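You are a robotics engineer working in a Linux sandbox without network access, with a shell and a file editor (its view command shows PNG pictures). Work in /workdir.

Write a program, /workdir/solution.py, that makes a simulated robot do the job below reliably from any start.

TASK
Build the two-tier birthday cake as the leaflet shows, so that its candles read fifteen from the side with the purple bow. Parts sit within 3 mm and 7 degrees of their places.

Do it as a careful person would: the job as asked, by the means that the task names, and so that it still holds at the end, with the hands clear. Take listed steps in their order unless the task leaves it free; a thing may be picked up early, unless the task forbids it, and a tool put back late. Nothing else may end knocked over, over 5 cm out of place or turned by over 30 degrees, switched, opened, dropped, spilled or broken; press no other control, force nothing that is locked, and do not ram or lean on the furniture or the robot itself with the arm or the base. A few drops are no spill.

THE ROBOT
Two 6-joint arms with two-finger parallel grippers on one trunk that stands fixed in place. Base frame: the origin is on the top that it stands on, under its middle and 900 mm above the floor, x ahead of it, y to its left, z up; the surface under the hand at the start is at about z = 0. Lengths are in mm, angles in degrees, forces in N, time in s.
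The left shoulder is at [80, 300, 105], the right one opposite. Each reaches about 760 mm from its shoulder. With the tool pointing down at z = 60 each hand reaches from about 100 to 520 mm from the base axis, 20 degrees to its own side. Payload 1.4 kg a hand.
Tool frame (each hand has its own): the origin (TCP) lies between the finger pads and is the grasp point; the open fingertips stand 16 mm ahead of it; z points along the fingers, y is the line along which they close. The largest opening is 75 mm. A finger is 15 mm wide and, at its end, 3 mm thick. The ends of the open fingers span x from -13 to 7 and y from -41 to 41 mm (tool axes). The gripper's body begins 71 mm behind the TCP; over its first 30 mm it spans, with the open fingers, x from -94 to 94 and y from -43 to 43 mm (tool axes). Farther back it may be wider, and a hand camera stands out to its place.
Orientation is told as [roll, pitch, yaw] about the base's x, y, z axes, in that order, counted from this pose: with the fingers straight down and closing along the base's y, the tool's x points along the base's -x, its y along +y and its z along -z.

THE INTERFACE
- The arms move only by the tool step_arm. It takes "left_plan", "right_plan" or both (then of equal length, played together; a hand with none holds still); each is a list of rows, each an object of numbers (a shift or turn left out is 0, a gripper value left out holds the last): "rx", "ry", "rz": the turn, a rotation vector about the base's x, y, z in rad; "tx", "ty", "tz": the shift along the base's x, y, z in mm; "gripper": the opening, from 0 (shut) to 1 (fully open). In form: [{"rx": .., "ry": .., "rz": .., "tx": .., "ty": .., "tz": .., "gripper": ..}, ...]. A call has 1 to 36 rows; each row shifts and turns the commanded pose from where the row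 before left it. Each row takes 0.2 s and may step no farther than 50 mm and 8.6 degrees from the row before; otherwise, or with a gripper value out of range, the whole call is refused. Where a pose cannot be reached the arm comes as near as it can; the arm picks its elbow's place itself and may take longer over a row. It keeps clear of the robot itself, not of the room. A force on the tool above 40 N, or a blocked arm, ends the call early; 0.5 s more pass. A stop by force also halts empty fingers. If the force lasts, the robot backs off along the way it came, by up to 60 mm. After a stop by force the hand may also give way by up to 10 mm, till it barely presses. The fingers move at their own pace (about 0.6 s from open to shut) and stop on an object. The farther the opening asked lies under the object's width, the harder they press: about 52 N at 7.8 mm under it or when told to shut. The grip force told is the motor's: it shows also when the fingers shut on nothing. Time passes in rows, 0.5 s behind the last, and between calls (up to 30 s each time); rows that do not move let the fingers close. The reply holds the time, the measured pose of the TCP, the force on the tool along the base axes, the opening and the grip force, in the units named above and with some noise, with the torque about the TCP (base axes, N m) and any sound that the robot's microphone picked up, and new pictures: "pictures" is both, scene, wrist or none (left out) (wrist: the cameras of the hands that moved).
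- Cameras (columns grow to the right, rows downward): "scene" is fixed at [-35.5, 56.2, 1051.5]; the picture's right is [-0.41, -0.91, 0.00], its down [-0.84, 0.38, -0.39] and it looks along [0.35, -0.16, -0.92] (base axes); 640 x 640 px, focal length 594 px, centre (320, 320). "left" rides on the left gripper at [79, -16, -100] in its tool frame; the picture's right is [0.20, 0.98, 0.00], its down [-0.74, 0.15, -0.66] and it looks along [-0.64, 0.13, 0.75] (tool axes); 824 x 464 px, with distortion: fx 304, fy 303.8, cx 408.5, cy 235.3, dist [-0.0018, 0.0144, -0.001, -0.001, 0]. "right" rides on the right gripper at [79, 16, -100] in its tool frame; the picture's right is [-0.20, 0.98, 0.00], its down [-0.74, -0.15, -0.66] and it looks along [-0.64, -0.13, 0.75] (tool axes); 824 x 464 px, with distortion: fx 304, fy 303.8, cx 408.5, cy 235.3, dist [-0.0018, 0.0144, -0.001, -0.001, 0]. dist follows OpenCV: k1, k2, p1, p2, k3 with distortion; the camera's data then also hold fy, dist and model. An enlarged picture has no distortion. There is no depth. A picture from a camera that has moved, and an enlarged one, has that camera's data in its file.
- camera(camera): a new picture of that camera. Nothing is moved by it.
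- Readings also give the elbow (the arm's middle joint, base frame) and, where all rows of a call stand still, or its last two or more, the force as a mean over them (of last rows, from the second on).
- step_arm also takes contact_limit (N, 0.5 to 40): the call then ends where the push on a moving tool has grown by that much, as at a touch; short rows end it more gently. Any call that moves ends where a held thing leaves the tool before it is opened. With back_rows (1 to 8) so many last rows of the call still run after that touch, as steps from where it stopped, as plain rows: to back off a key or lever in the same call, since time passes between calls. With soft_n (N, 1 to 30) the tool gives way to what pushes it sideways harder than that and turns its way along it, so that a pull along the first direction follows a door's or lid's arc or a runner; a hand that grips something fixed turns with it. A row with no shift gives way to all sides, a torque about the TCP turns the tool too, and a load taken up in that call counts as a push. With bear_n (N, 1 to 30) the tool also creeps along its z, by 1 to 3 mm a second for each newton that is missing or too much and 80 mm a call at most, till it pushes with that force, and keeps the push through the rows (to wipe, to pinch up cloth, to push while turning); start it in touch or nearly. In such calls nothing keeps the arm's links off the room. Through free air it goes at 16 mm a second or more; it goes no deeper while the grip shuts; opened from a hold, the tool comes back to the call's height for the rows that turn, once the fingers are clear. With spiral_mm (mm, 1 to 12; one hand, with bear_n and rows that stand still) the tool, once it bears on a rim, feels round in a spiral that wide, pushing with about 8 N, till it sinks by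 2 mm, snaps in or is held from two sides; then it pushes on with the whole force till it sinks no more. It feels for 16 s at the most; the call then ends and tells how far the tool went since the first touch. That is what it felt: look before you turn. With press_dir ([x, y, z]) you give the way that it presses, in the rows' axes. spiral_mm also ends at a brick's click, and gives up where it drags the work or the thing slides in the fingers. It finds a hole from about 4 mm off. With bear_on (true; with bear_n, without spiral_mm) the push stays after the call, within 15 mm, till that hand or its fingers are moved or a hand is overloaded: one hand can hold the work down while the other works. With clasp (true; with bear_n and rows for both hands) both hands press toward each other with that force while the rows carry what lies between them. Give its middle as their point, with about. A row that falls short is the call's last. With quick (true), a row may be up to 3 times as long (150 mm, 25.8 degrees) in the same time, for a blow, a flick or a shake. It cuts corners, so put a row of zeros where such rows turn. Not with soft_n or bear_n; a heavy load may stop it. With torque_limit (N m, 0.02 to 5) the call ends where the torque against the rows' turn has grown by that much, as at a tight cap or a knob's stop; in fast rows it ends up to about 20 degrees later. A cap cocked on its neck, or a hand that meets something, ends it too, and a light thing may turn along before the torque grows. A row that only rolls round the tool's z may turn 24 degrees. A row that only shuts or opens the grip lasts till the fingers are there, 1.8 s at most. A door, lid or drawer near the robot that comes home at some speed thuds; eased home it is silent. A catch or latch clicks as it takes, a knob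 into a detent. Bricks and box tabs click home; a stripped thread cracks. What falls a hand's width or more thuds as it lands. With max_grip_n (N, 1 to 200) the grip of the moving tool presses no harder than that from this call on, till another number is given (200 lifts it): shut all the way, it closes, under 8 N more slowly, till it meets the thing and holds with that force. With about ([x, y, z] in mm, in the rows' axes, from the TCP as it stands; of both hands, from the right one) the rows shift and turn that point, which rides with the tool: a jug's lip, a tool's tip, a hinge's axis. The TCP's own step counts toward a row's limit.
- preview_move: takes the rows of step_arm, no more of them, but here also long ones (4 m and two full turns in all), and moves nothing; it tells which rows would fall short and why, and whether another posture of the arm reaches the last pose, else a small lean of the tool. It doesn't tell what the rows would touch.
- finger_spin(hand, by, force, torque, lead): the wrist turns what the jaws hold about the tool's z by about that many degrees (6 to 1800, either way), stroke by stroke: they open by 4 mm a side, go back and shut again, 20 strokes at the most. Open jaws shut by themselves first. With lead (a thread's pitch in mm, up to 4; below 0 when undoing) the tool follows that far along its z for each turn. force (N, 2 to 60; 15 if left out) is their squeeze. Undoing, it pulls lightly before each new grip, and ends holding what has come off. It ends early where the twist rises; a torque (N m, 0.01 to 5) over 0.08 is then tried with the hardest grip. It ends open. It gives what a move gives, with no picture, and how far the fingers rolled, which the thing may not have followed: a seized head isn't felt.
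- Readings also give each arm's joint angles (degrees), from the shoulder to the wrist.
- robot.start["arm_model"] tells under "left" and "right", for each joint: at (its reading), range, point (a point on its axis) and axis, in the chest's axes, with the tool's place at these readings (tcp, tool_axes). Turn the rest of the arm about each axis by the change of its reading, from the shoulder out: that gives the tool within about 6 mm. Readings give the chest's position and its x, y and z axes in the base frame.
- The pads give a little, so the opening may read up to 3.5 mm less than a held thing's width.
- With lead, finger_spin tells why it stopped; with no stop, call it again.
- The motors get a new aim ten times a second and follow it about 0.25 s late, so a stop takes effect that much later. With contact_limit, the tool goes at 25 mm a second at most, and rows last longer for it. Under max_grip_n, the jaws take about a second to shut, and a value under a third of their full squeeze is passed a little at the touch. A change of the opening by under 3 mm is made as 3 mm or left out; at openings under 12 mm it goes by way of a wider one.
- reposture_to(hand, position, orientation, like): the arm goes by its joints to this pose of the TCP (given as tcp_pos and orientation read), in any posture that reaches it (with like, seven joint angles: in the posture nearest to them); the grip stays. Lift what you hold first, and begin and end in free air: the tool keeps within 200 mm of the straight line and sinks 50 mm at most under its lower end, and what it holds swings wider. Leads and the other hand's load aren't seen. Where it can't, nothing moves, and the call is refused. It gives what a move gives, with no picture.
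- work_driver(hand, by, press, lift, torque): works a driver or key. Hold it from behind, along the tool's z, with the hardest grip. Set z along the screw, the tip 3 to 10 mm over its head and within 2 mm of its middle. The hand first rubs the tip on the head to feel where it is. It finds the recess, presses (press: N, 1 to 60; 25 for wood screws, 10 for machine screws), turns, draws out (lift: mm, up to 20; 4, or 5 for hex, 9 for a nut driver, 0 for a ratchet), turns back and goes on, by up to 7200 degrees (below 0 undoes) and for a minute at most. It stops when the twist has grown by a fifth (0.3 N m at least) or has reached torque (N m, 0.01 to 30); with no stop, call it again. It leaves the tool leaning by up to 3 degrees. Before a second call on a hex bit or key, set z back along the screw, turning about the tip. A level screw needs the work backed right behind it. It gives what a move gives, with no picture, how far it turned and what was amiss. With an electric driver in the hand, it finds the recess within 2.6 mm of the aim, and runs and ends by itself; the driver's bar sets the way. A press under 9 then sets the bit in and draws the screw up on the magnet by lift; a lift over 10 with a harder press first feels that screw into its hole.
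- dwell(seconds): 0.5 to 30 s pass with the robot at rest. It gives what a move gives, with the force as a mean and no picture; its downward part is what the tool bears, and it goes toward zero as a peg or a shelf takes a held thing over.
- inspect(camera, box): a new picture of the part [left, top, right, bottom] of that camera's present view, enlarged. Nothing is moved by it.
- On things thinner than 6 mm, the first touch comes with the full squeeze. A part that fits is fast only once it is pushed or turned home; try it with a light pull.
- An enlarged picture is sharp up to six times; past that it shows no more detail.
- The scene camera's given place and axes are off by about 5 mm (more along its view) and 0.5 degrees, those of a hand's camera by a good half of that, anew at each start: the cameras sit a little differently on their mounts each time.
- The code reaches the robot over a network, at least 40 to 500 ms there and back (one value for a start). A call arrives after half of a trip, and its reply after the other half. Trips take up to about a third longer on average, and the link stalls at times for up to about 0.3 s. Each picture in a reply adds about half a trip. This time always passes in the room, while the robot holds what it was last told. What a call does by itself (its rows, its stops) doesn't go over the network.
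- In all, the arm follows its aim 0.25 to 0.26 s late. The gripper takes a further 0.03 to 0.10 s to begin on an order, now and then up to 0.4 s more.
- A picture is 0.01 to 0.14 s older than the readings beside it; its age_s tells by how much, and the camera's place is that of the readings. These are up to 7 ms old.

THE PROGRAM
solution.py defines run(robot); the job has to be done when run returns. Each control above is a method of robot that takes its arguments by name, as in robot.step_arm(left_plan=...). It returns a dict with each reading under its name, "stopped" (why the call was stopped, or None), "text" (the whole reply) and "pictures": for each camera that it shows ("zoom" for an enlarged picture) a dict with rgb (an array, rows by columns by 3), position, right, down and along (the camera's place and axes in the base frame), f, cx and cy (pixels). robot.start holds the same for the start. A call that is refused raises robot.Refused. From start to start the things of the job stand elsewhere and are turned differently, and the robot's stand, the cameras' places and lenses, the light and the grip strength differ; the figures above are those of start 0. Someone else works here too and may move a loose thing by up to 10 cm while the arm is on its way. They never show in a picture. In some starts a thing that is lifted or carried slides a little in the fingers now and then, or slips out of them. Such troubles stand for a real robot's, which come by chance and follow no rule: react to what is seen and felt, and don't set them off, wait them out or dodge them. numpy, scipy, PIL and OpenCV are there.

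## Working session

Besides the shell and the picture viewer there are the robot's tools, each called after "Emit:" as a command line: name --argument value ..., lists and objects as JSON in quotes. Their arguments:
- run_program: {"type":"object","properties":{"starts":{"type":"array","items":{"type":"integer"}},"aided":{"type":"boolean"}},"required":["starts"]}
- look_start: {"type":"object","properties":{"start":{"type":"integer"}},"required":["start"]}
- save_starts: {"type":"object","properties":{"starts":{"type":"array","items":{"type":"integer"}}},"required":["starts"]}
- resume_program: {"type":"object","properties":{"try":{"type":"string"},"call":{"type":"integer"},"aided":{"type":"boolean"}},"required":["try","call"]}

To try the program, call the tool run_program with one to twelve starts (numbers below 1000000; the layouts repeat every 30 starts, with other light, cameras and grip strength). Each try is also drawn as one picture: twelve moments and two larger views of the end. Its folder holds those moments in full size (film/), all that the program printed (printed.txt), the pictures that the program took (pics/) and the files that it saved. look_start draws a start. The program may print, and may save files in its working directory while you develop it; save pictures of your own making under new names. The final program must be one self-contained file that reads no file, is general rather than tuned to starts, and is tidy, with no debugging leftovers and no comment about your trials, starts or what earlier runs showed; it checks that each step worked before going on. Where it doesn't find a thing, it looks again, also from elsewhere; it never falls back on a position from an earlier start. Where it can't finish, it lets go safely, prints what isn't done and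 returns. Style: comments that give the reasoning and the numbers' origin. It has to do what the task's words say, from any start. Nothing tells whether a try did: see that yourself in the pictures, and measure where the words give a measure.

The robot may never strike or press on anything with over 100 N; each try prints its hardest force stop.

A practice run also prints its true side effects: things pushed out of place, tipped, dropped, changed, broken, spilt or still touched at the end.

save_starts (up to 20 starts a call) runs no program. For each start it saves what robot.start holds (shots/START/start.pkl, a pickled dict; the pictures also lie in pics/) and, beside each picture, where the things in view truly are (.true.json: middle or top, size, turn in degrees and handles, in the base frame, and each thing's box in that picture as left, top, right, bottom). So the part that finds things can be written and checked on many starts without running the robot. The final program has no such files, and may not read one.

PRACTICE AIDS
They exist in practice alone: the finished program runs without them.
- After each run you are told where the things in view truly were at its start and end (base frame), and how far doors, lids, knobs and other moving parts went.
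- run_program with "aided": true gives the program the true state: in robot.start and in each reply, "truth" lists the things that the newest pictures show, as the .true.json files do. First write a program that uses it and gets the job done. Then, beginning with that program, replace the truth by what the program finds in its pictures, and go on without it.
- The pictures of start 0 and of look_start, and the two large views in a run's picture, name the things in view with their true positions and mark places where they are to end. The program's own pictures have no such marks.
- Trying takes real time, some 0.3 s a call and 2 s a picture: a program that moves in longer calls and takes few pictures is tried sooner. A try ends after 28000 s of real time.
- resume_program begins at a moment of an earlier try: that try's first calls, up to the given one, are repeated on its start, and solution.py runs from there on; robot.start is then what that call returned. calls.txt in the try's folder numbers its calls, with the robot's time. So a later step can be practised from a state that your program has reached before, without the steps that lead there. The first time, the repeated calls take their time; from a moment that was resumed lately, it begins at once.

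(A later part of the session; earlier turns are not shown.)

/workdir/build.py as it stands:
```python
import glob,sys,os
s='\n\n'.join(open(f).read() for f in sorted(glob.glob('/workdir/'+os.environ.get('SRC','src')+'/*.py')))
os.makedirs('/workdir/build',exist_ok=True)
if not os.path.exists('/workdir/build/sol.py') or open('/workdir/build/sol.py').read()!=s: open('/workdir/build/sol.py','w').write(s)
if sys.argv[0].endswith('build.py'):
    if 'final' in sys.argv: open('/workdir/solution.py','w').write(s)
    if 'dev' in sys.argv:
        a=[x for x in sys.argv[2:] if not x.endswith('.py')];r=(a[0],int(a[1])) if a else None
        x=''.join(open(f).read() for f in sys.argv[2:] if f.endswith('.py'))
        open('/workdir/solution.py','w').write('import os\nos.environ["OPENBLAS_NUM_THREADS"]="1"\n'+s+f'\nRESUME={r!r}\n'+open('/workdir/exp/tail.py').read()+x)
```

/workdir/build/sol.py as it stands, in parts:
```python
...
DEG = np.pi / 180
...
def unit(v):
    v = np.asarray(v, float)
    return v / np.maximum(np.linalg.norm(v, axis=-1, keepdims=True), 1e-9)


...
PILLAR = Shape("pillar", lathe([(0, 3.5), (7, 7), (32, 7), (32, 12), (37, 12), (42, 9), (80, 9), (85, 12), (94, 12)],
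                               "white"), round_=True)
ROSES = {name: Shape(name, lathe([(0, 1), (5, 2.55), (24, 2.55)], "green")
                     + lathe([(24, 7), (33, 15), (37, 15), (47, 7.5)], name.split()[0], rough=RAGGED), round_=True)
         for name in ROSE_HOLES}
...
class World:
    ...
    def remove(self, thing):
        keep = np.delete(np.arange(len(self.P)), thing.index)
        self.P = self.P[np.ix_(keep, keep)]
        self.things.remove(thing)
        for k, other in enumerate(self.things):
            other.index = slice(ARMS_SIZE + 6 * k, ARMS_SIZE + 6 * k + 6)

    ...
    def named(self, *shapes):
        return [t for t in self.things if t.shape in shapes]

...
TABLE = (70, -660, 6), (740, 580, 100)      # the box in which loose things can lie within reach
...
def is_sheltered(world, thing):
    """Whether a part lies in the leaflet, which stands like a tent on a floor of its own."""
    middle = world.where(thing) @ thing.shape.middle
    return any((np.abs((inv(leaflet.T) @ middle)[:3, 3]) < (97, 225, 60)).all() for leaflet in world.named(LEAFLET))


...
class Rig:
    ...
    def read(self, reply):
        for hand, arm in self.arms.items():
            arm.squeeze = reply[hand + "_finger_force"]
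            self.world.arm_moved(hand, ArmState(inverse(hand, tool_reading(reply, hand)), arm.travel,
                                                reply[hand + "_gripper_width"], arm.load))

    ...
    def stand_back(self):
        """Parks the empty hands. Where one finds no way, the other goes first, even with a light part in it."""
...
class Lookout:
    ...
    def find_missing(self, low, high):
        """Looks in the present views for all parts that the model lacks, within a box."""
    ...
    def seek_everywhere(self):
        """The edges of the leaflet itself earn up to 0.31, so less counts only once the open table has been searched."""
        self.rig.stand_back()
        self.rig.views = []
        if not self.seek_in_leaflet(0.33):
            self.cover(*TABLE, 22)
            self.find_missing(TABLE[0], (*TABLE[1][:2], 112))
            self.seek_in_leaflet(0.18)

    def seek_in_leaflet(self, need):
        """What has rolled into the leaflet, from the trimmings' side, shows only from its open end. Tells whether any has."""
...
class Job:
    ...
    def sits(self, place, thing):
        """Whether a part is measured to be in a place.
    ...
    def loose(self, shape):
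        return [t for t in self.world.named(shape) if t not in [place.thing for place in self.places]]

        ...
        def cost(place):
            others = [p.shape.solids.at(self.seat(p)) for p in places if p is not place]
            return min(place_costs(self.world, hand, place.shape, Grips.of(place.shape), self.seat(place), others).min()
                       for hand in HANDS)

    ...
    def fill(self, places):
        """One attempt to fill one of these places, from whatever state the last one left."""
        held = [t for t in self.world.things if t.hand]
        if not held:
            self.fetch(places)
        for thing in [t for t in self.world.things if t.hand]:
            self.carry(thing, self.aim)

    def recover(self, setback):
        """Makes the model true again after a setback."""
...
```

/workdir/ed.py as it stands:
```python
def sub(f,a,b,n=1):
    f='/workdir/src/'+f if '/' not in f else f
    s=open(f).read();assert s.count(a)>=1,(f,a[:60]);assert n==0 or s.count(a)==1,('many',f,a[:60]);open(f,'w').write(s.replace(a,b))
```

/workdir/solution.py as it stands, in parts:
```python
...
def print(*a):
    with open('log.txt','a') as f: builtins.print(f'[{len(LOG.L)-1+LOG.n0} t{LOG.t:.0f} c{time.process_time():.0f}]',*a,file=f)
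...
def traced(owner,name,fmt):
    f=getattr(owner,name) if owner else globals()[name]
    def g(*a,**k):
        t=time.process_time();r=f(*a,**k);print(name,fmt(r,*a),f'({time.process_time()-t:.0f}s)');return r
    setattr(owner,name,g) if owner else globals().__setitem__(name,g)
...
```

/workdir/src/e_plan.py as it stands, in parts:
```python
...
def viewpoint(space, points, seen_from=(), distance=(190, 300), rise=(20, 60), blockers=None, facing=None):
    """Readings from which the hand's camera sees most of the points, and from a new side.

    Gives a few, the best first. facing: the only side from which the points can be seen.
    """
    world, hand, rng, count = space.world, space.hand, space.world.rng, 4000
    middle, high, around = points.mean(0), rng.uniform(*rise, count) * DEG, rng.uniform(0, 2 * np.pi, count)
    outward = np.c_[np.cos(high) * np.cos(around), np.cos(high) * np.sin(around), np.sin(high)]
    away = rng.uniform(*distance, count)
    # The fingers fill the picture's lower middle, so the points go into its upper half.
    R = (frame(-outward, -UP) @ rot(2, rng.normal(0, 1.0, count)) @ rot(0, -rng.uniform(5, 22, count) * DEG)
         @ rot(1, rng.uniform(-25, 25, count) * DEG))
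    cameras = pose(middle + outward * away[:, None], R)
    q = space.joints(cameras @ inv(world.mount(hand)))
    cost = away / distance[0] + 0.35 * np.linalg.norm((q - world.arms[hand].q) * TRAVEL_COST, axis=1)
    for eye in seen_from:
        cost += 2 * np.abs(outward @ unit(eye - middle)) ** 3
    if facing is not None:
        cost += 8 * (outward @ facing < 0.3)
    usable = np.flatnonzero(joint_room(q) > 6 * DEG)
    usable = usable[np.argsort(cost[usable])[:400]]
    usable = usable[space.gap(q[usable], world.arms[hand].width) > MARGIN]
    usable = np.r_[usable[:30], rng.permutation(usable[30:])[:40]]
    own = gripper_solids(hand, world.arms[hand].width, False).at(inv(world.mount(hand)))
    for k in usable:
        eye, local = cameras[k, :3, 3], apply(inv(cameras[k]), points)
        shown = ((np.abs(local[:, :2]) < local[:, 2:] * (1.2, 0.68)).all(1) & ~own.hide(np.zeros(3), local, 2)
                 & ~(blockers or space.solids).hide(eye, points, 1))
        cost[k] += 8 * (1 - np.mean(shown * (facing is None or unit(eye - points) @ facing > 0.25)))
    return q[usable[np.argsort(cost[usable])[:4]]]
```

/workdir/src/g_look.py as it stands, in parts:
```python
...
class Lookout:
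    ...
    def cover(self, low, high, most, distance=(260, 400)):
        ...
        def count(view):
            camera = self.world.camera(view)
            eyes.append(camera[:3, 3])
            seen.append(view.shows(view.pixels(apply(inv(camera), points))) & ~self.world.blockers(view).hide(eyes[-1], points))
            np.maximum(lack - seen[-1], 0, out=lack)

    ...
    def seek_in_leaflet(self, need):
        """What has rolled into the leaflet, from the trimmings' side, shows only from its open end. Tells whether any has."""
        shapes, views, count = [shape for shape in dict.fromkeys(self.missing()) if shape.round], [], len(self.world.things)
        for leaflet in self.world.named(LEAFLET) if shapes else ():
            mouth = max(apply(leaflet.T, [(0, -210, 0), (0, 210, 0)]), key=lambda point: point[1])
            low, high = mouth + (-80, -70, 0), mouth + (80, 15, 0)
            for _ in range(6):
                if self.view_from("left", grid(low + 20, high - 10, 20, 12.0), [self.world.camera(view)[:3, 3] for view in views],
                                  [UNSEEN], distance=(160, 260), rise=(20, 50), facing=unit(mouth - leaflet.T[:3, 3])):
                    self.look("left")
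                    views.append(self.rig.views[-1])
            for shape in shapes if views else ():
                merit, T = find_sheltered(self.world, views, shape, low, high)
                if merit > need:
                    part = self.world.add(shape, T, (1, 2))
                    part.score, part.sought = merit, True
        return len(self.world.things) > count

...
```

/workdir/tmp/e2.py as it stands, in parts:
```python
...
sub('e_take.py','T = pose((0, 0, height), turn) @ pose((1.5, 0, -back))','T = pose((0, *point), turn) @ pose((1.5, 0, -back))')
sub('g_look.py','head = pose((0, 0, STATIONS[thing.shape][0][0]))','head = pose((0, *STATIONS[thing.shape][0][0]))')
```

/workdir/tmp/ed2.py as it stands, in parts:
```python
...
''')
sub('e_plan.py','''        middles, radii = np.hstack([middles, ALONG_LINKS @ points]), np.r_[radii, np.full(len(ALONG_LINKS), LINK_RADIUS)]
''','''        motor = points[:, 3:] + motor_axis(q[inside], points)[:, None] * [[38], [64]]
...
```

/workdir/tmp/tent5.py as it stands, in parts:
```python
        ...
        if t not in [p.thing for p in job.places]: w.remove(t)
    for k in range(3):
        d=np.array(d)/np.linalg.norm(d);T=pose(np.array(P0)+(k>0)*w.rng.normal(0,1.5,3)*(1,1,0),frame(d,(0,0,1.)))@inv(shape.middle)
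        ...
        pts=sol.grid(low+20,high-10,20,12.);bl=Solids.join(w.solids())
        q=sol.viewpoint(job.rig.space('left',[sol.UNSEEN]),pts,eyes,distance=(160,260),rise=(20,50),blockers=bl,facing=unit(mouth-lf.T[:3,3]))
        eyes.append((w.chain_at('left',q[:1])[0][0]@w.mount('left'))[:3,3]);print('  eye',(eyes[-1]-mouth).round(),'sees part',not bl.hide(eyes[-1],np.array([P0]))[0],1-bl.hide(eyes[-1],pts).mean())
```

```bash
cd /workdir; python3 - <<'E'
from ed import sub
sub('e_plan.py','usable[np.argsort(cost[usable])[:400]]','usable[np.argsort(cost[usable])[:600]]')
sub('g_look.py','distance=(160, 260), rise=(20, 50), facing','distance=(190, 300), rise=(28, 55), facing')
E
python3 build.py; sed -i 's/distance=(160,260),rise=(20,50)/distance=(190,300),rise=(28,55)/; s/for k in range(3):/for k in range(3*(shape is PILLAR)):/; s/        eyes.append(/        if not len(q): print("none");continue\n        eyes.append(/' tmp/tent5.py; python3 tmp/tent5.py | sed 's/np.float64//g'
```

```text
  eye [-123.  184.  181.] sees part True 0.9523809523809523
  eye [-86. 183. 180.] sees part True 1.0
  eye [-88. 115. 228.] sees part True 0.8571428571428572
  eye [-128.  123.  219.] sees part True 0.8571428571428572
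  eye [-179. -138.  212.] sees part False 0.0
  eye [-100.  161.  215.] sees part True 0.9523809523809523
pillar True left 61.47946075233207 10 2.5s
   [[-0.33, -0.94, 0.12], [-0.93, 0.3, -0.19], [0.14, -0.18, -0.97]] skew -16.44694372837525 [(0.5), (2.1), (1.0), (1.1), (2.7)] [-15.  51.  57.  65.  -9.  90.]
   route in True
   lift [2.39 2.74]
   route out [True, True, True]
pillar True left 62.41821039861703 10 2.8s
   [[-0.27, -0.95, 0.16], [-0.93, 0.21, -0.29], [0.24, -0.23, -0.94]] skew -11.31940313162233 [(-1.5), (1.8), (4.4), (5.4), (7.4)] [-15.  43.  73.  51. -10.  95.]
   route in True
   lift [0.46 4.  ]
   route out [True, True, True]
pillar True left 60.45075478676027 10 2.5s
   [[-0.2, -0.96, 0.2], [-0.97, 0.17, -0.18], [0.14, -0.23, -0.96]] skew -8.479105743517076 [(0.1), (2.6), (5.6), (9.0), (11.7)] [-14.  48.  63.  61. -12.  97.]
   route in True
   lift [4. 4.]
   route out [True, True, True]
  eye [-72. 160. 218.] sees part True 0.9523809523809523
  eye [-206.  -29.  226.] sees part False 0.0
  eye [-157.   72.  240.] sees part False 0.5714285714285714
  eye [-171.   -7.  253.] sees part False 0.0
  eye [-211. -104.  182.] sees part False 0.0
  eye [-118.   91.  222.] sees part True 0.7619047619047619
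```

```bash
cd /workdir; python3 - <<'E'
from ed import sub
sub('e_plan.py','''    if facing is not None:
        cost += 8 * (outward @ facing < 0.3)
''','')
sub('e_plan.py','''    middle, high, around = points.mean(0), rng.uniform(*rise, count) * DEG, rng.uniform(0, 2 * np.pi, count)
''','''    middle, high = points.mean(0), rng.uniform(*rise, count) * DEG
    around = rng.uniform(0, 2 * np.pi, count) if facing is None else np.arctan2(facing[1], facing[0]) + rng.uniform(-0.9, 0.9, count)
''')
sub('e_plan.py','''        cost[k] += 8 * (1 - np.mean(shown * (facing is None or unit(eye - points) @ facing > 0.25)))
''','''        cost[k] += 8 * (1 - shown.mean())
''')
sub('e_plan.py',"facing: the only side from which the points can be seen.","facing: the only side from which the points can be seen, to 50 degrees.")
sub('g_look.py','distance=(190, 300), rise=(28, 55), facing','distance=(170, 300), rise=(25, 55), facing')
E
python3 build.py; sed -i 's/distance=(190,300),rise=(28,55)/distance=(170,300),rise=(25,55)/; s/for k in range(3\*(shape is PILLAR)):/for k in range(0):/' tmp/tent5.py; python3 tmp/tent5.py | sed 's/np.float64//g'; grep -c "find_bow\|view_from" src/*.py; cat exp/x54.py
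```

```text
  eye [-61. 163. 231.] sees part True 0.9523809523809523
  eye [-82. 159. 203.] sees part True 0.9523809523809523
  eye [-156.  147.  195.] sees part True 0.8571428571428572
  eye [-113.   94.  243.] sees part True 0.7619047619047619
  eye [-127.  160.  196.] sees part True 0.9047619047619048
  eye [-123.  186.  172.] sees part True 0.9523809523809523
  eye [ -7. 179. 210.] sees part True 1.0
  eye [-94. 165. 218.] sees part True 0.9523809523809523
  eye [-156.  140.  200.] sees part True 0.8571428571428572
  eye [-83. 149. 229.] sees part True 0.9523809523809523
  eye [-31. 149. 245.] sees part True 1.0
  eye [-45. 164. 199.] sees part True 1.0
src/a_geo.py:0
src/b_shapes.py:0
src/c_vision.py:0
src/d_find.py:0
src/e_plan.py:0
src/e_take.py:0
src/f_move.py:0
src/g_look.py:7
src/g_put.py:1
src/h_job.py:1
T_CAP=3500;WALL=time.time()+55*60
_se=Lookout.seek_everywhere;NSE=[0]
def se(self):
    NSE[0]+=1
    if NSE[0]>3: raise TimeoutError('too many searches')
    print('seek everywhere');return _se(self)
Lookout.seek_everywhere=se
_fill2=Job.fill
def fill2(self,*a):
    if time.time()>WALL: checkpoint(self);raise TimeoutError('wall cap')
    return _fill2(self,*a)
Job.fill=fill2
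_ji=Job.__init__
def ji(self,robot):
    _ji(self,robot)
    if int(os.getcwd().split('start')[-1])%30 not in (0,13): self.places=[p for p in self.places if p.step!=3]
Job.__init__=ji
```

```bash
cd /workdir; python3 - <<'E'
from ed import sub
sub('g_look.py','''            self.find_missing(TABLE[0], (*TABLE[1][:2], 112))
            self.seek_in_leaflet(0.18)
''','''            if not self.find_missing(TABLE[0], (*TABLE[1][:2], 112)):
                self.seek_in_leaflet(0.2)
''')
E
cat > exp/x59.py <<'E'
T_CAP=560;WALL=time.time()+22*60
_fs=find_sheltered
def find_sheltered(world,views,shape,low,high):
    for s in (PILLAR,ROSES['red rose']):
        m,T=_fs(world,views,s,low,high);print('tent',s.name,'%.2f'%m,(T@s.middle)[:3,3].round(),round(np.arctan2(T[1,2],T[0,2])/DEG),len(views))
        if s is shape: r=m,T
    return r
traced(None,'plan_pull',fplan)
def build(self):
    lay=int(os.getcwd().split('start')[-1])%30;shape=PILLAR if lay==23 else ROSES['red rose']
    for t in self.world.named(shape):
        c=(t.T@shape.middle)[:3,3]
        if t.score<0.85 and (abs(c[1])>100 and lay==23 or lay==1 and c[0]<640): print('drop',c.round());self.world.remove(t)
    others=[t for t in self.world.named(shape) if not is_sheltered(self.world,t)]
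    self.loose=lambda s:[t for t in self.world.named(s) if t not in others]
    self.eyes.missing=lambda:[] if self.loose(shape) else [shape]
    self.eyes.seek_everywhere=lambda:(self.rig.stand_back(),self.eyes.seek_in_leaflet(0.1))
    places=[p for p in self.places if p.shape is shape][:1]
    for k in range(8):
        if time.time()>WALL: break
        if any(not t.hand and self.sits(places[0],t) for t in self.loose(shape)): print('PLACED');return False
        try: self.fill(places)
        except Setback as s:
            with contextlib.suppress(Setback): self.recover(s)
    return False
Job.build=build
E
python3 build.py dev exp/x59.py; python3 tmp/names.py build/sol.py | tail -4; python3 -c "
import ast;ast.parse(open('/workdir/solution.py').read())"
```

```text
unused globals ['FINGER', 'RAIL_HOLES', '_', 'run', 'thick', 'x', 'y']
unknown attrs ['Refused', 'equations', 'preview_move', 'reposture_to', 'start', 'step_arm', 'vertices']
unused methods []
unused attrs ['edges', 'surprise']
```

Emit:
run_program --starts '[331,361,391,421,353,383,413,443]' --aided true

```text
start 331: the program ran to its end; ended at 178 s after 70 calls; force stops 0; side effects: none; picture: runs/059_start331/film.png
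truly, at the start (base frame, mm): large pink cake middle [291.0, 61.0, 40.0], turned -93.0 degrees; white cake pillar middle [602.0, 355.0, 12.0], turned -116.0 degrees; white cake pillar middle [552.0, 425.0, 20.0], turned 95.0 degrees; white cake pillar middle [285.0, 214.0, 47.0], turned -101.0 degrees; white cake pillar middle [427.0, 289.0, 57.0], turned 25.0 degrees; red rose pick middle [667.0, 291.0, 11.0], turned -38.0 degrees; red rose pick middle [520.0, 175.0, 14.0], turned 21.0 degrees; yellow rose pick middle [438.0, 268.0, 32.0], turned 166.0 degrees; yellow rose pick middle [364.0, 479.0, 36.0], turned 100.0 degrees; small pink cake middle [316.0, -252.0, 73.0], turned -86.0 degrees; purple one candle middle [167.0, -199.0, 44.0], turned -86.0 degrees; purple five candle middle [172.0, -273.0, 44.0], turned -86.0 degrees; gold crown topper middle [239.0, -127.0, 19.0], turned -6.0 degrees; dark trimmings board middle [418.0, 355.0, 22.0], turned -90.0 degrees; dark tier board middle [273.0, -276.0, 15.0], turned -86.0 degrees; purple mug middle [612.0, -367.0, 46.0], turned -25.0 degrees
truly, at the end (base frame, mm): large pink cake middle [291.0, 61.0, 40.0], turned -93.0 degrees; white cake pillar middle [602.0, 355.0, 12.0], turned -116.0 degrees; white cake pillar middle [552.0, 425.0, 20.0], turned 95.0 degrees; white cake pillar middle [285.0, 214.0, 47.0], turned -101.0 degrees; white cake pillar middle [427.0, 289.0, 57.0], turned 25.0 degrees; red rose pick middle [667.0, 291.0, 11.0], turned -38.0 degrees; red rose pick middle [520.0, 175.0, 14.0], turned 21.0 degrees; yellow rose pick middle [438.0, 268.0, 32.0], turned 166.0 degrees; yellow rose pick middle [364.0, 479.0, 36.0], turned 100.0 degrees; small pink cake middle [316.0, -252.0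, 73.0], turned -86.0 degrees; purple one candle middle [167.0, -199.0, 44.0], turned -86.0 degrees; purple five candle middle [172.0, -273.0, 44.0], turned -86.0 degrees; gold crown topper middle [239.0, -127.0, 19.0], turned -6.0 degrees; leaflet middle [558.0, -14.0, 133.0], turned -90.0 degrees; water bottle middle [678.0, 404.0, 106.0], turned -98.0 degrees; dark trimmings board middle [418.0, 355.0, 22.0], turned -90.0 degrees
v;print('checkpoint',n)
                                                               ~~~~^^^^^^^^^^^^^^^^^^
  File "solution.py", line 2841, in dump
    with open(f,'wb') as h: Pk(h).dump(o)
                            ~~~~~~~~~~^^^
AttributeError: Can't get local object 'build.<locals>.<lambda>'

 | setbacks 0

start 361: the program ran to its end; ended at 180 s after 67 calls; force stops 0; side effects: none; picture: runs/059_start361/film.png
truly, at the start (base frame, mm): large pink cake middle [291.0, 61.0, 40.0], turned -93.0 degrees; white cake pillar middle [602.0, 355.0, 12.0], turned -116.0 degrees; white cake pillar middle [552.0, 425.0, 20.0], turned 95.0 degrees; white cake pillar middle [285.0, 214.0, 47.0], turned -101.0 degrees; white cake pillar middle [427.0, 289.0, 57.0], turned 25.0 degrees; red rose pick middle [667.0, 291.0, 11.0], turned -38.0 degrees; red rose pick middle [520.0, 175.0, 14.0], turned 21.0 degrees; yellow rose pick middle [438.0, 268.0, 32.0], turned 166.0 degrees; yellow rose pick middle [364.0, 479.0, 36.0], turned 100.0 degrees; small pink cake middle [316.0, -252.0, 73.0], turned -86.0 degrees; purple one candle middle [167.0, -199.0, 44.0], turned -86.0 degrees; purple five candle middle [172.0, -273.0, 44.0], turned -86.0 degrees; gold crown topper middle [239.0, -127.0, 19.0], turned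 -6.0 degrees; dark trimmings board middle [418.0, 355.0, 22.0], turned -90.0 degrees; dark tier board middle [273.0, -276.0, 15.0], turned -86.0 degrees; purple mug middle [612.0, -367.0, 46.0], turned -25.0 degrees
truly, at the end (base frame, mm): large pink cake middle [291.0, 61.0, 40.0], turned -93.0 degrees; white cake pillar middle [602.0, 355.0, 12.0], turned -116.0 degrees; white cake pillar middle [552.0, 425.0, 20.0], turned 95.0 degrees; white cake pillar middle [285.0, 214.0, 47.0], turned -101.0 degrees; white cake pillar middle [427.0, 289.0, 57.0], turned 25.0 degrees; red rose pick middle [667.0, 291.0, 11.0], turned -38.0 degrees; red rose pick middle [520.0, 175.0, 14.0], turned 21.0 degrees; yellow rose pick middle [438.0, 268.0, 32.0], turned 166.0 degrees; yellow rose pick middle [364.0, 479.0, 36.0], turned 100.0 degrees; small pink cake middle [316.0, -252.0, 73.0], turned -86.0 degrees; purple one candle middle [167.0, -199.0, 44.0], turned -86.0 degrees; purple five candle middle [172.0, -273.0, 44.0], turned -86.0 degrees; gold crown topper middle [239.0, -127.0, 19.0], turned -6.0 degrees; leaflet middle [558.0, -14.0, 133.0], turned -90.0 degrees; dark trimmings board middle [418.0, 355.0, 22.0], turned -90.0 degrees; water bottle middle [678.0, 404.0, 106.0], turned -98.0 degrees
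v;print('checkpoint',n)
                                                               ~~~~^^^^^^^^^^^^^^^^^^
  File "solution.py", line 2841, in dump
    with open(f,'wb') as h: Pk(h).dump(o)
                            ~~~~~~~~~~^^^
AttributeError: Can't get local object 'build.<locals>.<lambda>'

 | setbacks 0

start 391: the program ran to its end; ended at 177 s after 68 calls; force stops 0; side effects: none; picture: runs/059_start391/film.png
truly, at the start (base frame, mm): large pink cake middle [291.0, 61.0, 40.0], turned -93.0 degrees; white cake pillar middle [602.0, 355.0, 12.0], turned -116.0 degrees; white cake pillar middle [552.0, 425.0, 20.0], turned 95.0 degrees; white cake pillar middle [285.0, 214.0, 47.0], turned -101.0 degrees; white cake pillar middle [427.0, 289.0, 57.0], turned 25.0 degrees; red rose pick middle [667.0, 291.0, 11.0], turned -38.0 degrees; red rose pick middle [520.0, 175.0, 14.0], turned 21.0 degrees; yellow rose pick middle [438.0, 268.0, 32.0], turned 166.0 degrees; yellow rose pick middle [364.0, 479.0, 36.0], turned 100.0 degrees; small pink cake middle [316.0, -252.0, 73.0], turned -86.0 degrees; purple one candle middle [167.0, -199.0, 44.0], turned -86.0 degrees; purple five candle middle [172.0, -273.0, 44.0], turned -86.0 degrees; gold crown topper middle [239.0, -127.0, 19.0], turned -6.0 degrees; dark trimmings board middle [418.0, 355.0, 22.0], turned -90.0 degrees; dark tier board middle [273.0, -276.0, 15.0], turned -86.0 degrees; purple mug middle [612.0, -367.0, 46.0], turned -25.0 degrees
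truly, at the end (base frame, mm): large pink cake middle [291.0, 61.0, 40.0], turned -93.0 degrees; white cake pillar middle [602.0, 355.0, 12.0], turned -116.0 degrees; white cake pillar middle [552.0, 425.0, 20.0], turned 95.0 degrees; white cake pillar middle [285.0, 214.0, 47.0], turned -101.0 degrees; white cake pillar middle [427.0, 289.0, 57.0], turned 25.0 degrees; red rose pick middle [667.0, 291.0, 11.0], turned -38.0 degrees; red rose pick middle [520.0, 175.0, 14.0], turned 21.0 degrees; yellow rose pick middle [438.0, 268.0, 32.0], turned 166.0 degrees; yellow rose pick middle [364.0, 479.0, 36.0], turned 100.0 degrees; small pink cake middle [316.0, -252.0, 73.0], turned -86.0 degrees; purple one candle middle [167.0, -199.0, 44.0], turned -86.0 degrees; purple five candle middle [172.0, -273.0, 44.0], turned -86.0 degrees; gold crown topper middle [239.0, -127.0, 19.0], turned -6.0 degrees; leaflet middle [558.0, -14.0, 133.0], turned -90.0 degrees; dark trimmings board middle [418.0, 355.0, 22.0], turned -90.0 degrees; eggshell middle [844.0, 23.0, 19.0], turned -120.0 degrees
v;print('checkpoint',n)
                                                               ~~~~^^^^^^^^^^^^^^^^^^
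  File "solution.py", line 2841, in dump
    with open(f,'wb') as h: Pk(h).dump(o)
                            ~~~~~~~~~~^^^
AttributeError: Can't get local object 'build.<locals>.<lambda>'

 | setbacks 0

start 421: the program ran to its end; ended at 201 s after 74 calls; force stops 0; side effects: none; picture: runs/059_start421/film.png
truly, at the start (base frame, mm): large pink cake middle [291.0, 61.0, 40.0], turned -93.0 degrees; white cake pillar middle [602.0, 355.0, 12.0], turned -116.0 degrees; white cake pillar middle [552.0, 425.0, 20.0], turned 95.0 degrees; white cake pillar middle [285.0, 214.0, 47.0], turned -101.0 degrees; white cake pillar middle [427.0, 289.0, 57.0], turned 25.0 degrees; red rose pick middle [667.0, 291.0, 11.0], turned -38.0 degrees; yellow rose pick middle [438.0, 268.0, 32.0], turned 166.0 degrees; yellow rose pick middle [364.0, 479.0, 36.0], turned 100.0 degrees; small pink cake middle [316.0, -252.0, 73.0], turned -86.0 degrees; purple one candle middle [167.0, -199.0, 44.0], turned -86.0 degrees; gold crown topper middle [239.0, -127.0, 19.0], turned -6.0 degrees; dark trimmings board middle [418.0, 355.0, 22.0], turned -90.0 degrees; dark tier board middle [273.0, -276.0, 15.0], turned -86.0 degrees; purple mug middle [612.0, -367.0, 46.0], turned -25.0 degrees; water bottle cap middle [382.0, 512.0, 7.0], turned -90.0 degrees; water bottle middle [678.0, 404.0, 106.0], turned -98.0 degrees
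truly, at the end (base frame, mm): large pink cake middle [291.0, 61.0, 40.0], turned -93.0 degrees; white cake pillar middle [552.0, 425.0, 20.0], turned 95.0 degrees; white cake pillar middle [285.0, 214.0, 47.0], turned -101.0 degrees; white cake pillar middle [427.0, 289.0, 57.0], turned 25.0 degrees; yellow rose pick middle [438.0, 268.0, 32.0], turned 166.0 degrees; yellow rose pick middle [364.0, 479.0, 36.0], turned 100.0 degrees; small pink cake middle [316.0, -252.0, 73.0], turned -86.0 degrees; gold crown topper middle [239.0, -127.0, 19.0], turned -6.0 degrees; leaflet middle [558.0, -14.0, 133.0], turned -90.0 degrees; dark trimmings board middle [418.0, 355.0, 22.0], turned -90.0 degrees; water bottle middle [678.0, 404.0, 106.0], turned -98.0 degrees; dark tier board middle [273.0, -276.0, 15.0], turned -86.0 degrees; egg middle [856.0, 117.0, 32.0], turned -90.0 degrees; eggshell middle [857.0, 69.0, 18.0], turned -80.0 degrees; eggshell middle [867.0, 164.0, 18.0], turned -89.0 degrees; water bottle cap middle [382.0, 512.0, 7.0], turned -90.0 degrees
v;print('checkpoint',n)
                                                               ~~~~^^^^^^^^^^^^^^^^^^
  File "solution.py", line 2841, in dump
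    with open(f,'wb') as h: Pk(h).dump(o)
                            ~~~~~~~~~~^^^
AttributeError: Can't get local object 'build.<locals>.<lambda>'

 | setbacks 0

start 353: the program ran to its end; ended at 181 s after 68 calls; force stops 0; side effects: none; picture: runs/059_start353/film.png
truly, at the start (base frame, mm): large pink cake middle [223.0, -29.0, 40.0], turned -97.0 degrees; white cake pillar middle [431.0, 169.0, 57.0], turned -49.0 degrees; white cake pillar middle [535.0, 349.0, 57.0], turned 57.0 degrees; white cake pillar middle [396.0, 295.0, 57.0], turned -110.0 degrees; white cake pillar middle [528.0, 66.0, 15.0], turned -2.0 degrees; red rose pick middle [612.0, 329.0, 11.0], turned -79.0 degrees; red rose pick middle [534.0, 175.0, 32.0], turned 156.0 degrees; yellow rose pick middle [328.0, 232.0, 34.0], turned -92.0 degrees; yellow rose pick middle [293.0, 296.0, 21.0], turned 7.0 degrees; small pink cake middle [321.0, -324.0, 73.0], turned -87.0 degrees; purple one candle middle [172.0, -268.0, 44.0], turned -87.0 degrees; purple five candle middle [176.0, -343.0, 44.0], turned -87.0 degrees; gold crown topper middle [179.0, -397.0, 45.0], turned -17.0 degrees; dark trimmings board middle [418.0, 255.0, 22.0], turned -90.0 degrees; water bottle cap middle [382.0, 412.0, 7.0], turned -90.0 degrees; dark tier board middle [277.0, -347.0, 15.0], turned -87.0 degrees
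truly, at the end (base frame, mm): large pink cake middle [223.0, -29.0, 40.0], turned -97.0 degrees; white cake pillar middle [431.0, 169.0, 57.0], turned -49.0 degrees; white cake pillar middle [535.0, 349.0, 57.0], turned 57.0 degrees; white cake pillar middle [396.0, 295.0, 57.0], turned -110.0 degrees; white cake pillar middle [528.0, 66.0, 15.0], turned -2.0 degrees; red rose pick middle [612.0, 329.0, 11.0], turned -79.0 degrees; red rose pick middle [534.0, 175.0, 32.0], turned 156.0 degrees; yellow rose pick middle [328.0, 232.0, 34.0], turned -92.0 degrees; yellow rose pick middle [293.0, 296.0, 21.0], turned 7.0 degrees; small pink cake middle [321.0, -324.0, 73.0], turned -87.0 degrees; purple one candle middle [172.0, -268.0, 44.0], turned -87.0 degrees; purple five candle middle [176.0, -343.0, 44.0], turned -87.0 degrees; gold crown topper middle [179.0, -397.0, 45.0], turned -17.0 degrees; dark trimmings board middle [418.0, 255.0, 22.0], turned -90.0 degrees; leaflet middle [550.0, -118.0, 133.0], turned -90.0 degrees; water bottle middle [678.0, 304.0, 106.0], turned -98.0 degrees
v;print('checkpoint',n)
                                                               ~~~~^^^^^^^^^^^^^^^^^^
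  File "solution.py", line 2841, in dump
    with open(f,'wb') as h: Pk(h).dump(o)
                            ~~~~~~~~~~^^^
AttributeError: Can't get local object 'build.<locals>.<lambda>'

 | setbacks 0

start 383: the program ran to its end; ended at 191 s after 77 calls; force stops 0; side effects: none; picture: runs/059_start383/film.png
truly, at the start (base frame, mm): large pink cake middle [223.0, -29.0, 40.0], turned -97.0 degrees; white cake pillar middle [431.0, 169.0, 57.0], turned -49.0 degrees; white cake pillar middle [535.0, 349.0, 57.0], turned 57.0 degrees; white cake pillar middle [396.0, 295.0, 57.0], turned -110.0 degrees; white cake pillar middle [528.0, 66.0, 15.0], turned -2.0 degrees; red rose pick middle [612.0, 329.0, 11.0], turned -79.0 degrees; red rose pick middle [534.0, 175.0, 32.0], turned 156.0 degrees; yellow rose pick middle [328.0, 232.0, 34.0], turned -92.0 degrees; yellow rose pick middle [293.0, 296.0, 21.0], turned 7.0 degrees; small pink cake middle [321.0, -324.0, 73.0], turned -87.0 degrees; purple one candle middle [172.0, -268.0, 44.0], turned -87.0 degrees; purple five candle middle [176.0, -343.0, 44.0], turned -87.0 degrees; gold crown topper middle [179.0, -397.0, 45.0], turned -17.0 degrees; dark trimmings board middle [418.0, 255.0, 22.0], turned -90.0 degrees; water bottle cap middle [382.0, 412.0, 7.0], turned -90.0 degrees; dark tier board middle [277.0, -347.0, 15.0], turned -87.0 degrees
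truly, at the end (base frame, mm): large pink cake middle [223.0, -29.0, 40.0], turned -97.0 degrees; white cake pillar middle [431.0, 169.0, 57.0], turned -49.0 degrees; white cake pillar middle [535.0, 349.0, 57.0], turned 57.0 degrees; white cake pillar middle [396.0, 295.0, 57.0], turned -110.0 degrees; white cake pillar middle [528.0, 66.0, 15.0], turned -2.0 degrees; red rose pick middle [612.0, 329.0, 11.0], turned -79.0 degrees; red rose pick middle [534.0, 175.0, 32.0], turned 156.0 degrees; yellow rose pick middle [328.0, 232.0, 34.0], turned -92.0 degrees; yellow rose pick middle [293.0, 296.0, 21.0], turned 7.0 degrees; small pink cake middle [321.0, -324.0, 73.0], turned -87.0 degrees; purple one candle middle [172.0, -268.0, 44.0], turned -87.0 degrees; purple five candle middle [176.0, -343.0, 44.0], turned -87.0 degrees; gold crown topper middle [179.0, -397.0, 45.0], turned -17.0 degrees; water bottle middle [678.0, 304.0, 106.0], turned -98.0 degrees; dark trimmings board middle [418.0, 255.0, 22.0], turned -90.0 degrees; leaflet middle [550.0, -118.0, 133.0], turned -90.0 degrees
v;print('checkpoint',n)
                                                               ~~~~^^^^^^^^^^^^^^^^^^
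  File "solution.py", line 2841, in dump
    with open(f,'wb') as h: Pk(h).dump(o)
                            ~~~~~~~~~~^^^
AttributeError: Can't get local object 'build.<locals>.<lambda>'

 | setbacks 0

start 413: the program ran to its end; ended at 184 s after 76 calls; force stops 0; side effects: none; picture: runs/059_start413/film.png
truly, at the start (base frame, mm): large pink cake middle [223.0, -29.0, 40.0], turned -97.0 degrees; white cake pillar middle [431.0, 169.0, 57.0], turned -49.0 degrees; white cake pillar middle [535.0, 349.0, 57.0], turned 57.0 degrees; white cake pillar middle [396.0, 295.0, 57.0], turned -110.0 degrees; white cake pillar middle [528.0, 66.0, 15.0], turned -2.0 degrees; red rose pick middle [612.0, 329.0, 11.0], turned -79.0 degrees; red rose pick middle [534.0, 175.0, 32.0], turned 156.0 degrees; yellow rose pick middle [328.0, 232.0, 34.0], turned -92.0 degrees; yellow rose pick middle [293.0, 296.0, 21.0], turned 7.0 degrees; small pink cake middle [321.0, -324.0, 73.0], turned -87.0 degrees; purple one candle middle [172.0, -268.0, 44.0], turned -87.0 degrees; purple five candle middle [176.0, -343.0, 44.0], turned -87.0 degrees; gold crown topper middle [179.0, -397.0, 45.0], turned -17.0 degrees; dark trimmings board middle [418.0, 255.0, 22.0], turned -90.0 degrees; water bottle cap middle [382.0, 412.0, 7.0], turned -90.0 degrees; dark tier board middle [277.0, -347.0, 15.0], turned -87.0 degrees
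truly, at the end (base frame, mm): large pink cake middle [223.0, -29.0, 40.0], turned -97.0 degrees; white cake pillar middle [431.0, 169.0, 57.0], turned -49.0 degrees; white cake pillar middle [535.0, 349.0, 57.0], turned 57.0 degrees; white cake pillar middle [396.0, 295.0, 57.0], turned -110.0 degrees; white cake pillar middle [528.0, 66.0, 15.0], turned -2.0 degrees; red rose pick middle [612.0, 329.0, 11.0], turned -79.0 degrees; red rose pick middle [534.0, 175.0, 32.0], turned 156.0 degrees; yellow rose pick middle [328.0, 232.0, 34.0], turned -92.0 degrees; yellow rose pick middle [293.0, 296.0, 21.0], turned 7.0 degrees; small pink cake middle [321.0, -324.0, 73.0], turned -87.0 degrees; purple one candle middle [172.0, -268.0, 44.0], turned -87.0 degrees; purple five candle middle [176.0, -343.0, 44.0], turned -87.0 degrees; gold crown topper middle [179.0, -397.0, 45.0], turned -17.0 degrees; water bottle middle [678.0, 304.0, 106.0], turned -98.0 degrees; dark trimmings board middle [418.0, 255.0, 22.0], turned -90.0 degrees; leaflet middle [550.0, -118.0, 133.0], turned -90.0 degrees
v;print('checkpoint',n)
                                                               ~~~~^^^^^^^^^^^^^^^^^^
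  File "solution.py", line 2841, in dump
    with open(f,'wb') as h: Pk(h).dump(o)
                            ~~~~~~~~~~^^^
AttributeError: Can't get local object 'build.<locals>.<lambda>'

 | setbacks 0

start 443: the program ran to its end; ended at 206 s after 74 calls; force stops 0; side effects: none; picture: runs/059_start443/film.png
truly, at the start (base frame, mm): large pink cake middle [223.0, -29.0, 40.0], turned -97.0 degrees; white cake pillar middle [431.0, 169.0, 57.0], turned -49.0 degrees; white cake pillar middle [535.0, 349.0, 57.0], turned 57.0 degrees; white cake pillar middle [396.0, 295.0, 57.0], turned -110.0 degrees; white cake pillar middle [528.0, 66.0, 15.0], turned -2.0 degrees; red rose pick middle [612.0, 329.0, 11.0], turned -79.0 degrees; red rose pick middle [534.0, 175.0, 32.0], turned 156.0 degrees; yellow rose pick middle [328.0, 232.0, 34.0], turned -92.0 degrees; yellow rose pick middle [293.0, 296.0, 21.0], turned 7.0 degrees; small pink cake middle [321.0, -324.0, 73.0], turned -87.0 degrees; purple one candle middle [172.0, -268.0, 44.0], turned -87.0 degrees; purple five candle middle [176.0, -343.0, 44.0], turned -87.0 degrees; gold crown topper middle [179.0, -397.0, 45.0], turned -17.0 degrees; dark trimmings board middle [418.0, 255.0, 22.0], turned -90.0 degrees; water bottle cap middle [382.0, 412.0, 7.0], turned -90.0 degrees; dark tier board middle [277.0, -347.0, 15.0], turned -87.0 degrees
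truly, at the end (base frame, mm): large pink cake middle [223.0, -29.0, 40.0], turned -97.0 degrees; white cake pillar middle [431.0, 169.0, 57.0], turned -49.0 degrees; white cake pillar middle [535.0, 349.0, 57.0], turned 57.0 degrees; white cake pillar middle [396.0, 295.0, 57.0], turned -110.0 degrees; white cake pillar middle [528.0, 66.0, 15.0], turned -2.0 degrees; red rose pick middle [612.0, 329.0, 11.0], turned -79.0 degrees; red rose pick middle [534.0, 175.0, 32.0], turned 156.0 degrees; yellow rose pick middle [328.0, 232.0, 34.0], turned -92.0 degrees; yellow rose pick middle [293.0, 296.0, 21.0], turned 7.0 degrees; small pink cake middle [321.0, -324.0, 73.0], turned -87.0 degrees; purple one candle middle [172.0, -268.0, 44.0], turned -87.0 degrees; purple five candle middle [176.0, -343.0, 44.0], turned -87.0 degrees; gold crown topper middle [179.0, -397.0, 45.0], turned -17.0 degrees; water bottle middle [678.0, 304.0, 106.0], turned -98.0 degrees; dark trimmings board middle [418.0, 255.0, 22.0], turned -90.0 degrees; leaflet middle [550.0, -118.0, 133.0], turned -90.0 degrees
v;print('checkpoint',n)
                                                               ~~~~^^^^^^^^^^^^^^^^^^
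  File "solution.py", line 2841, in dump
    with open(f,'wb') as h: Pk(h).dump(o)
                            ~~~~~~~~~~^^^
AttributeError: Can't get local object 'build.<locals>.<lambda>'

 | setbacks 0
```

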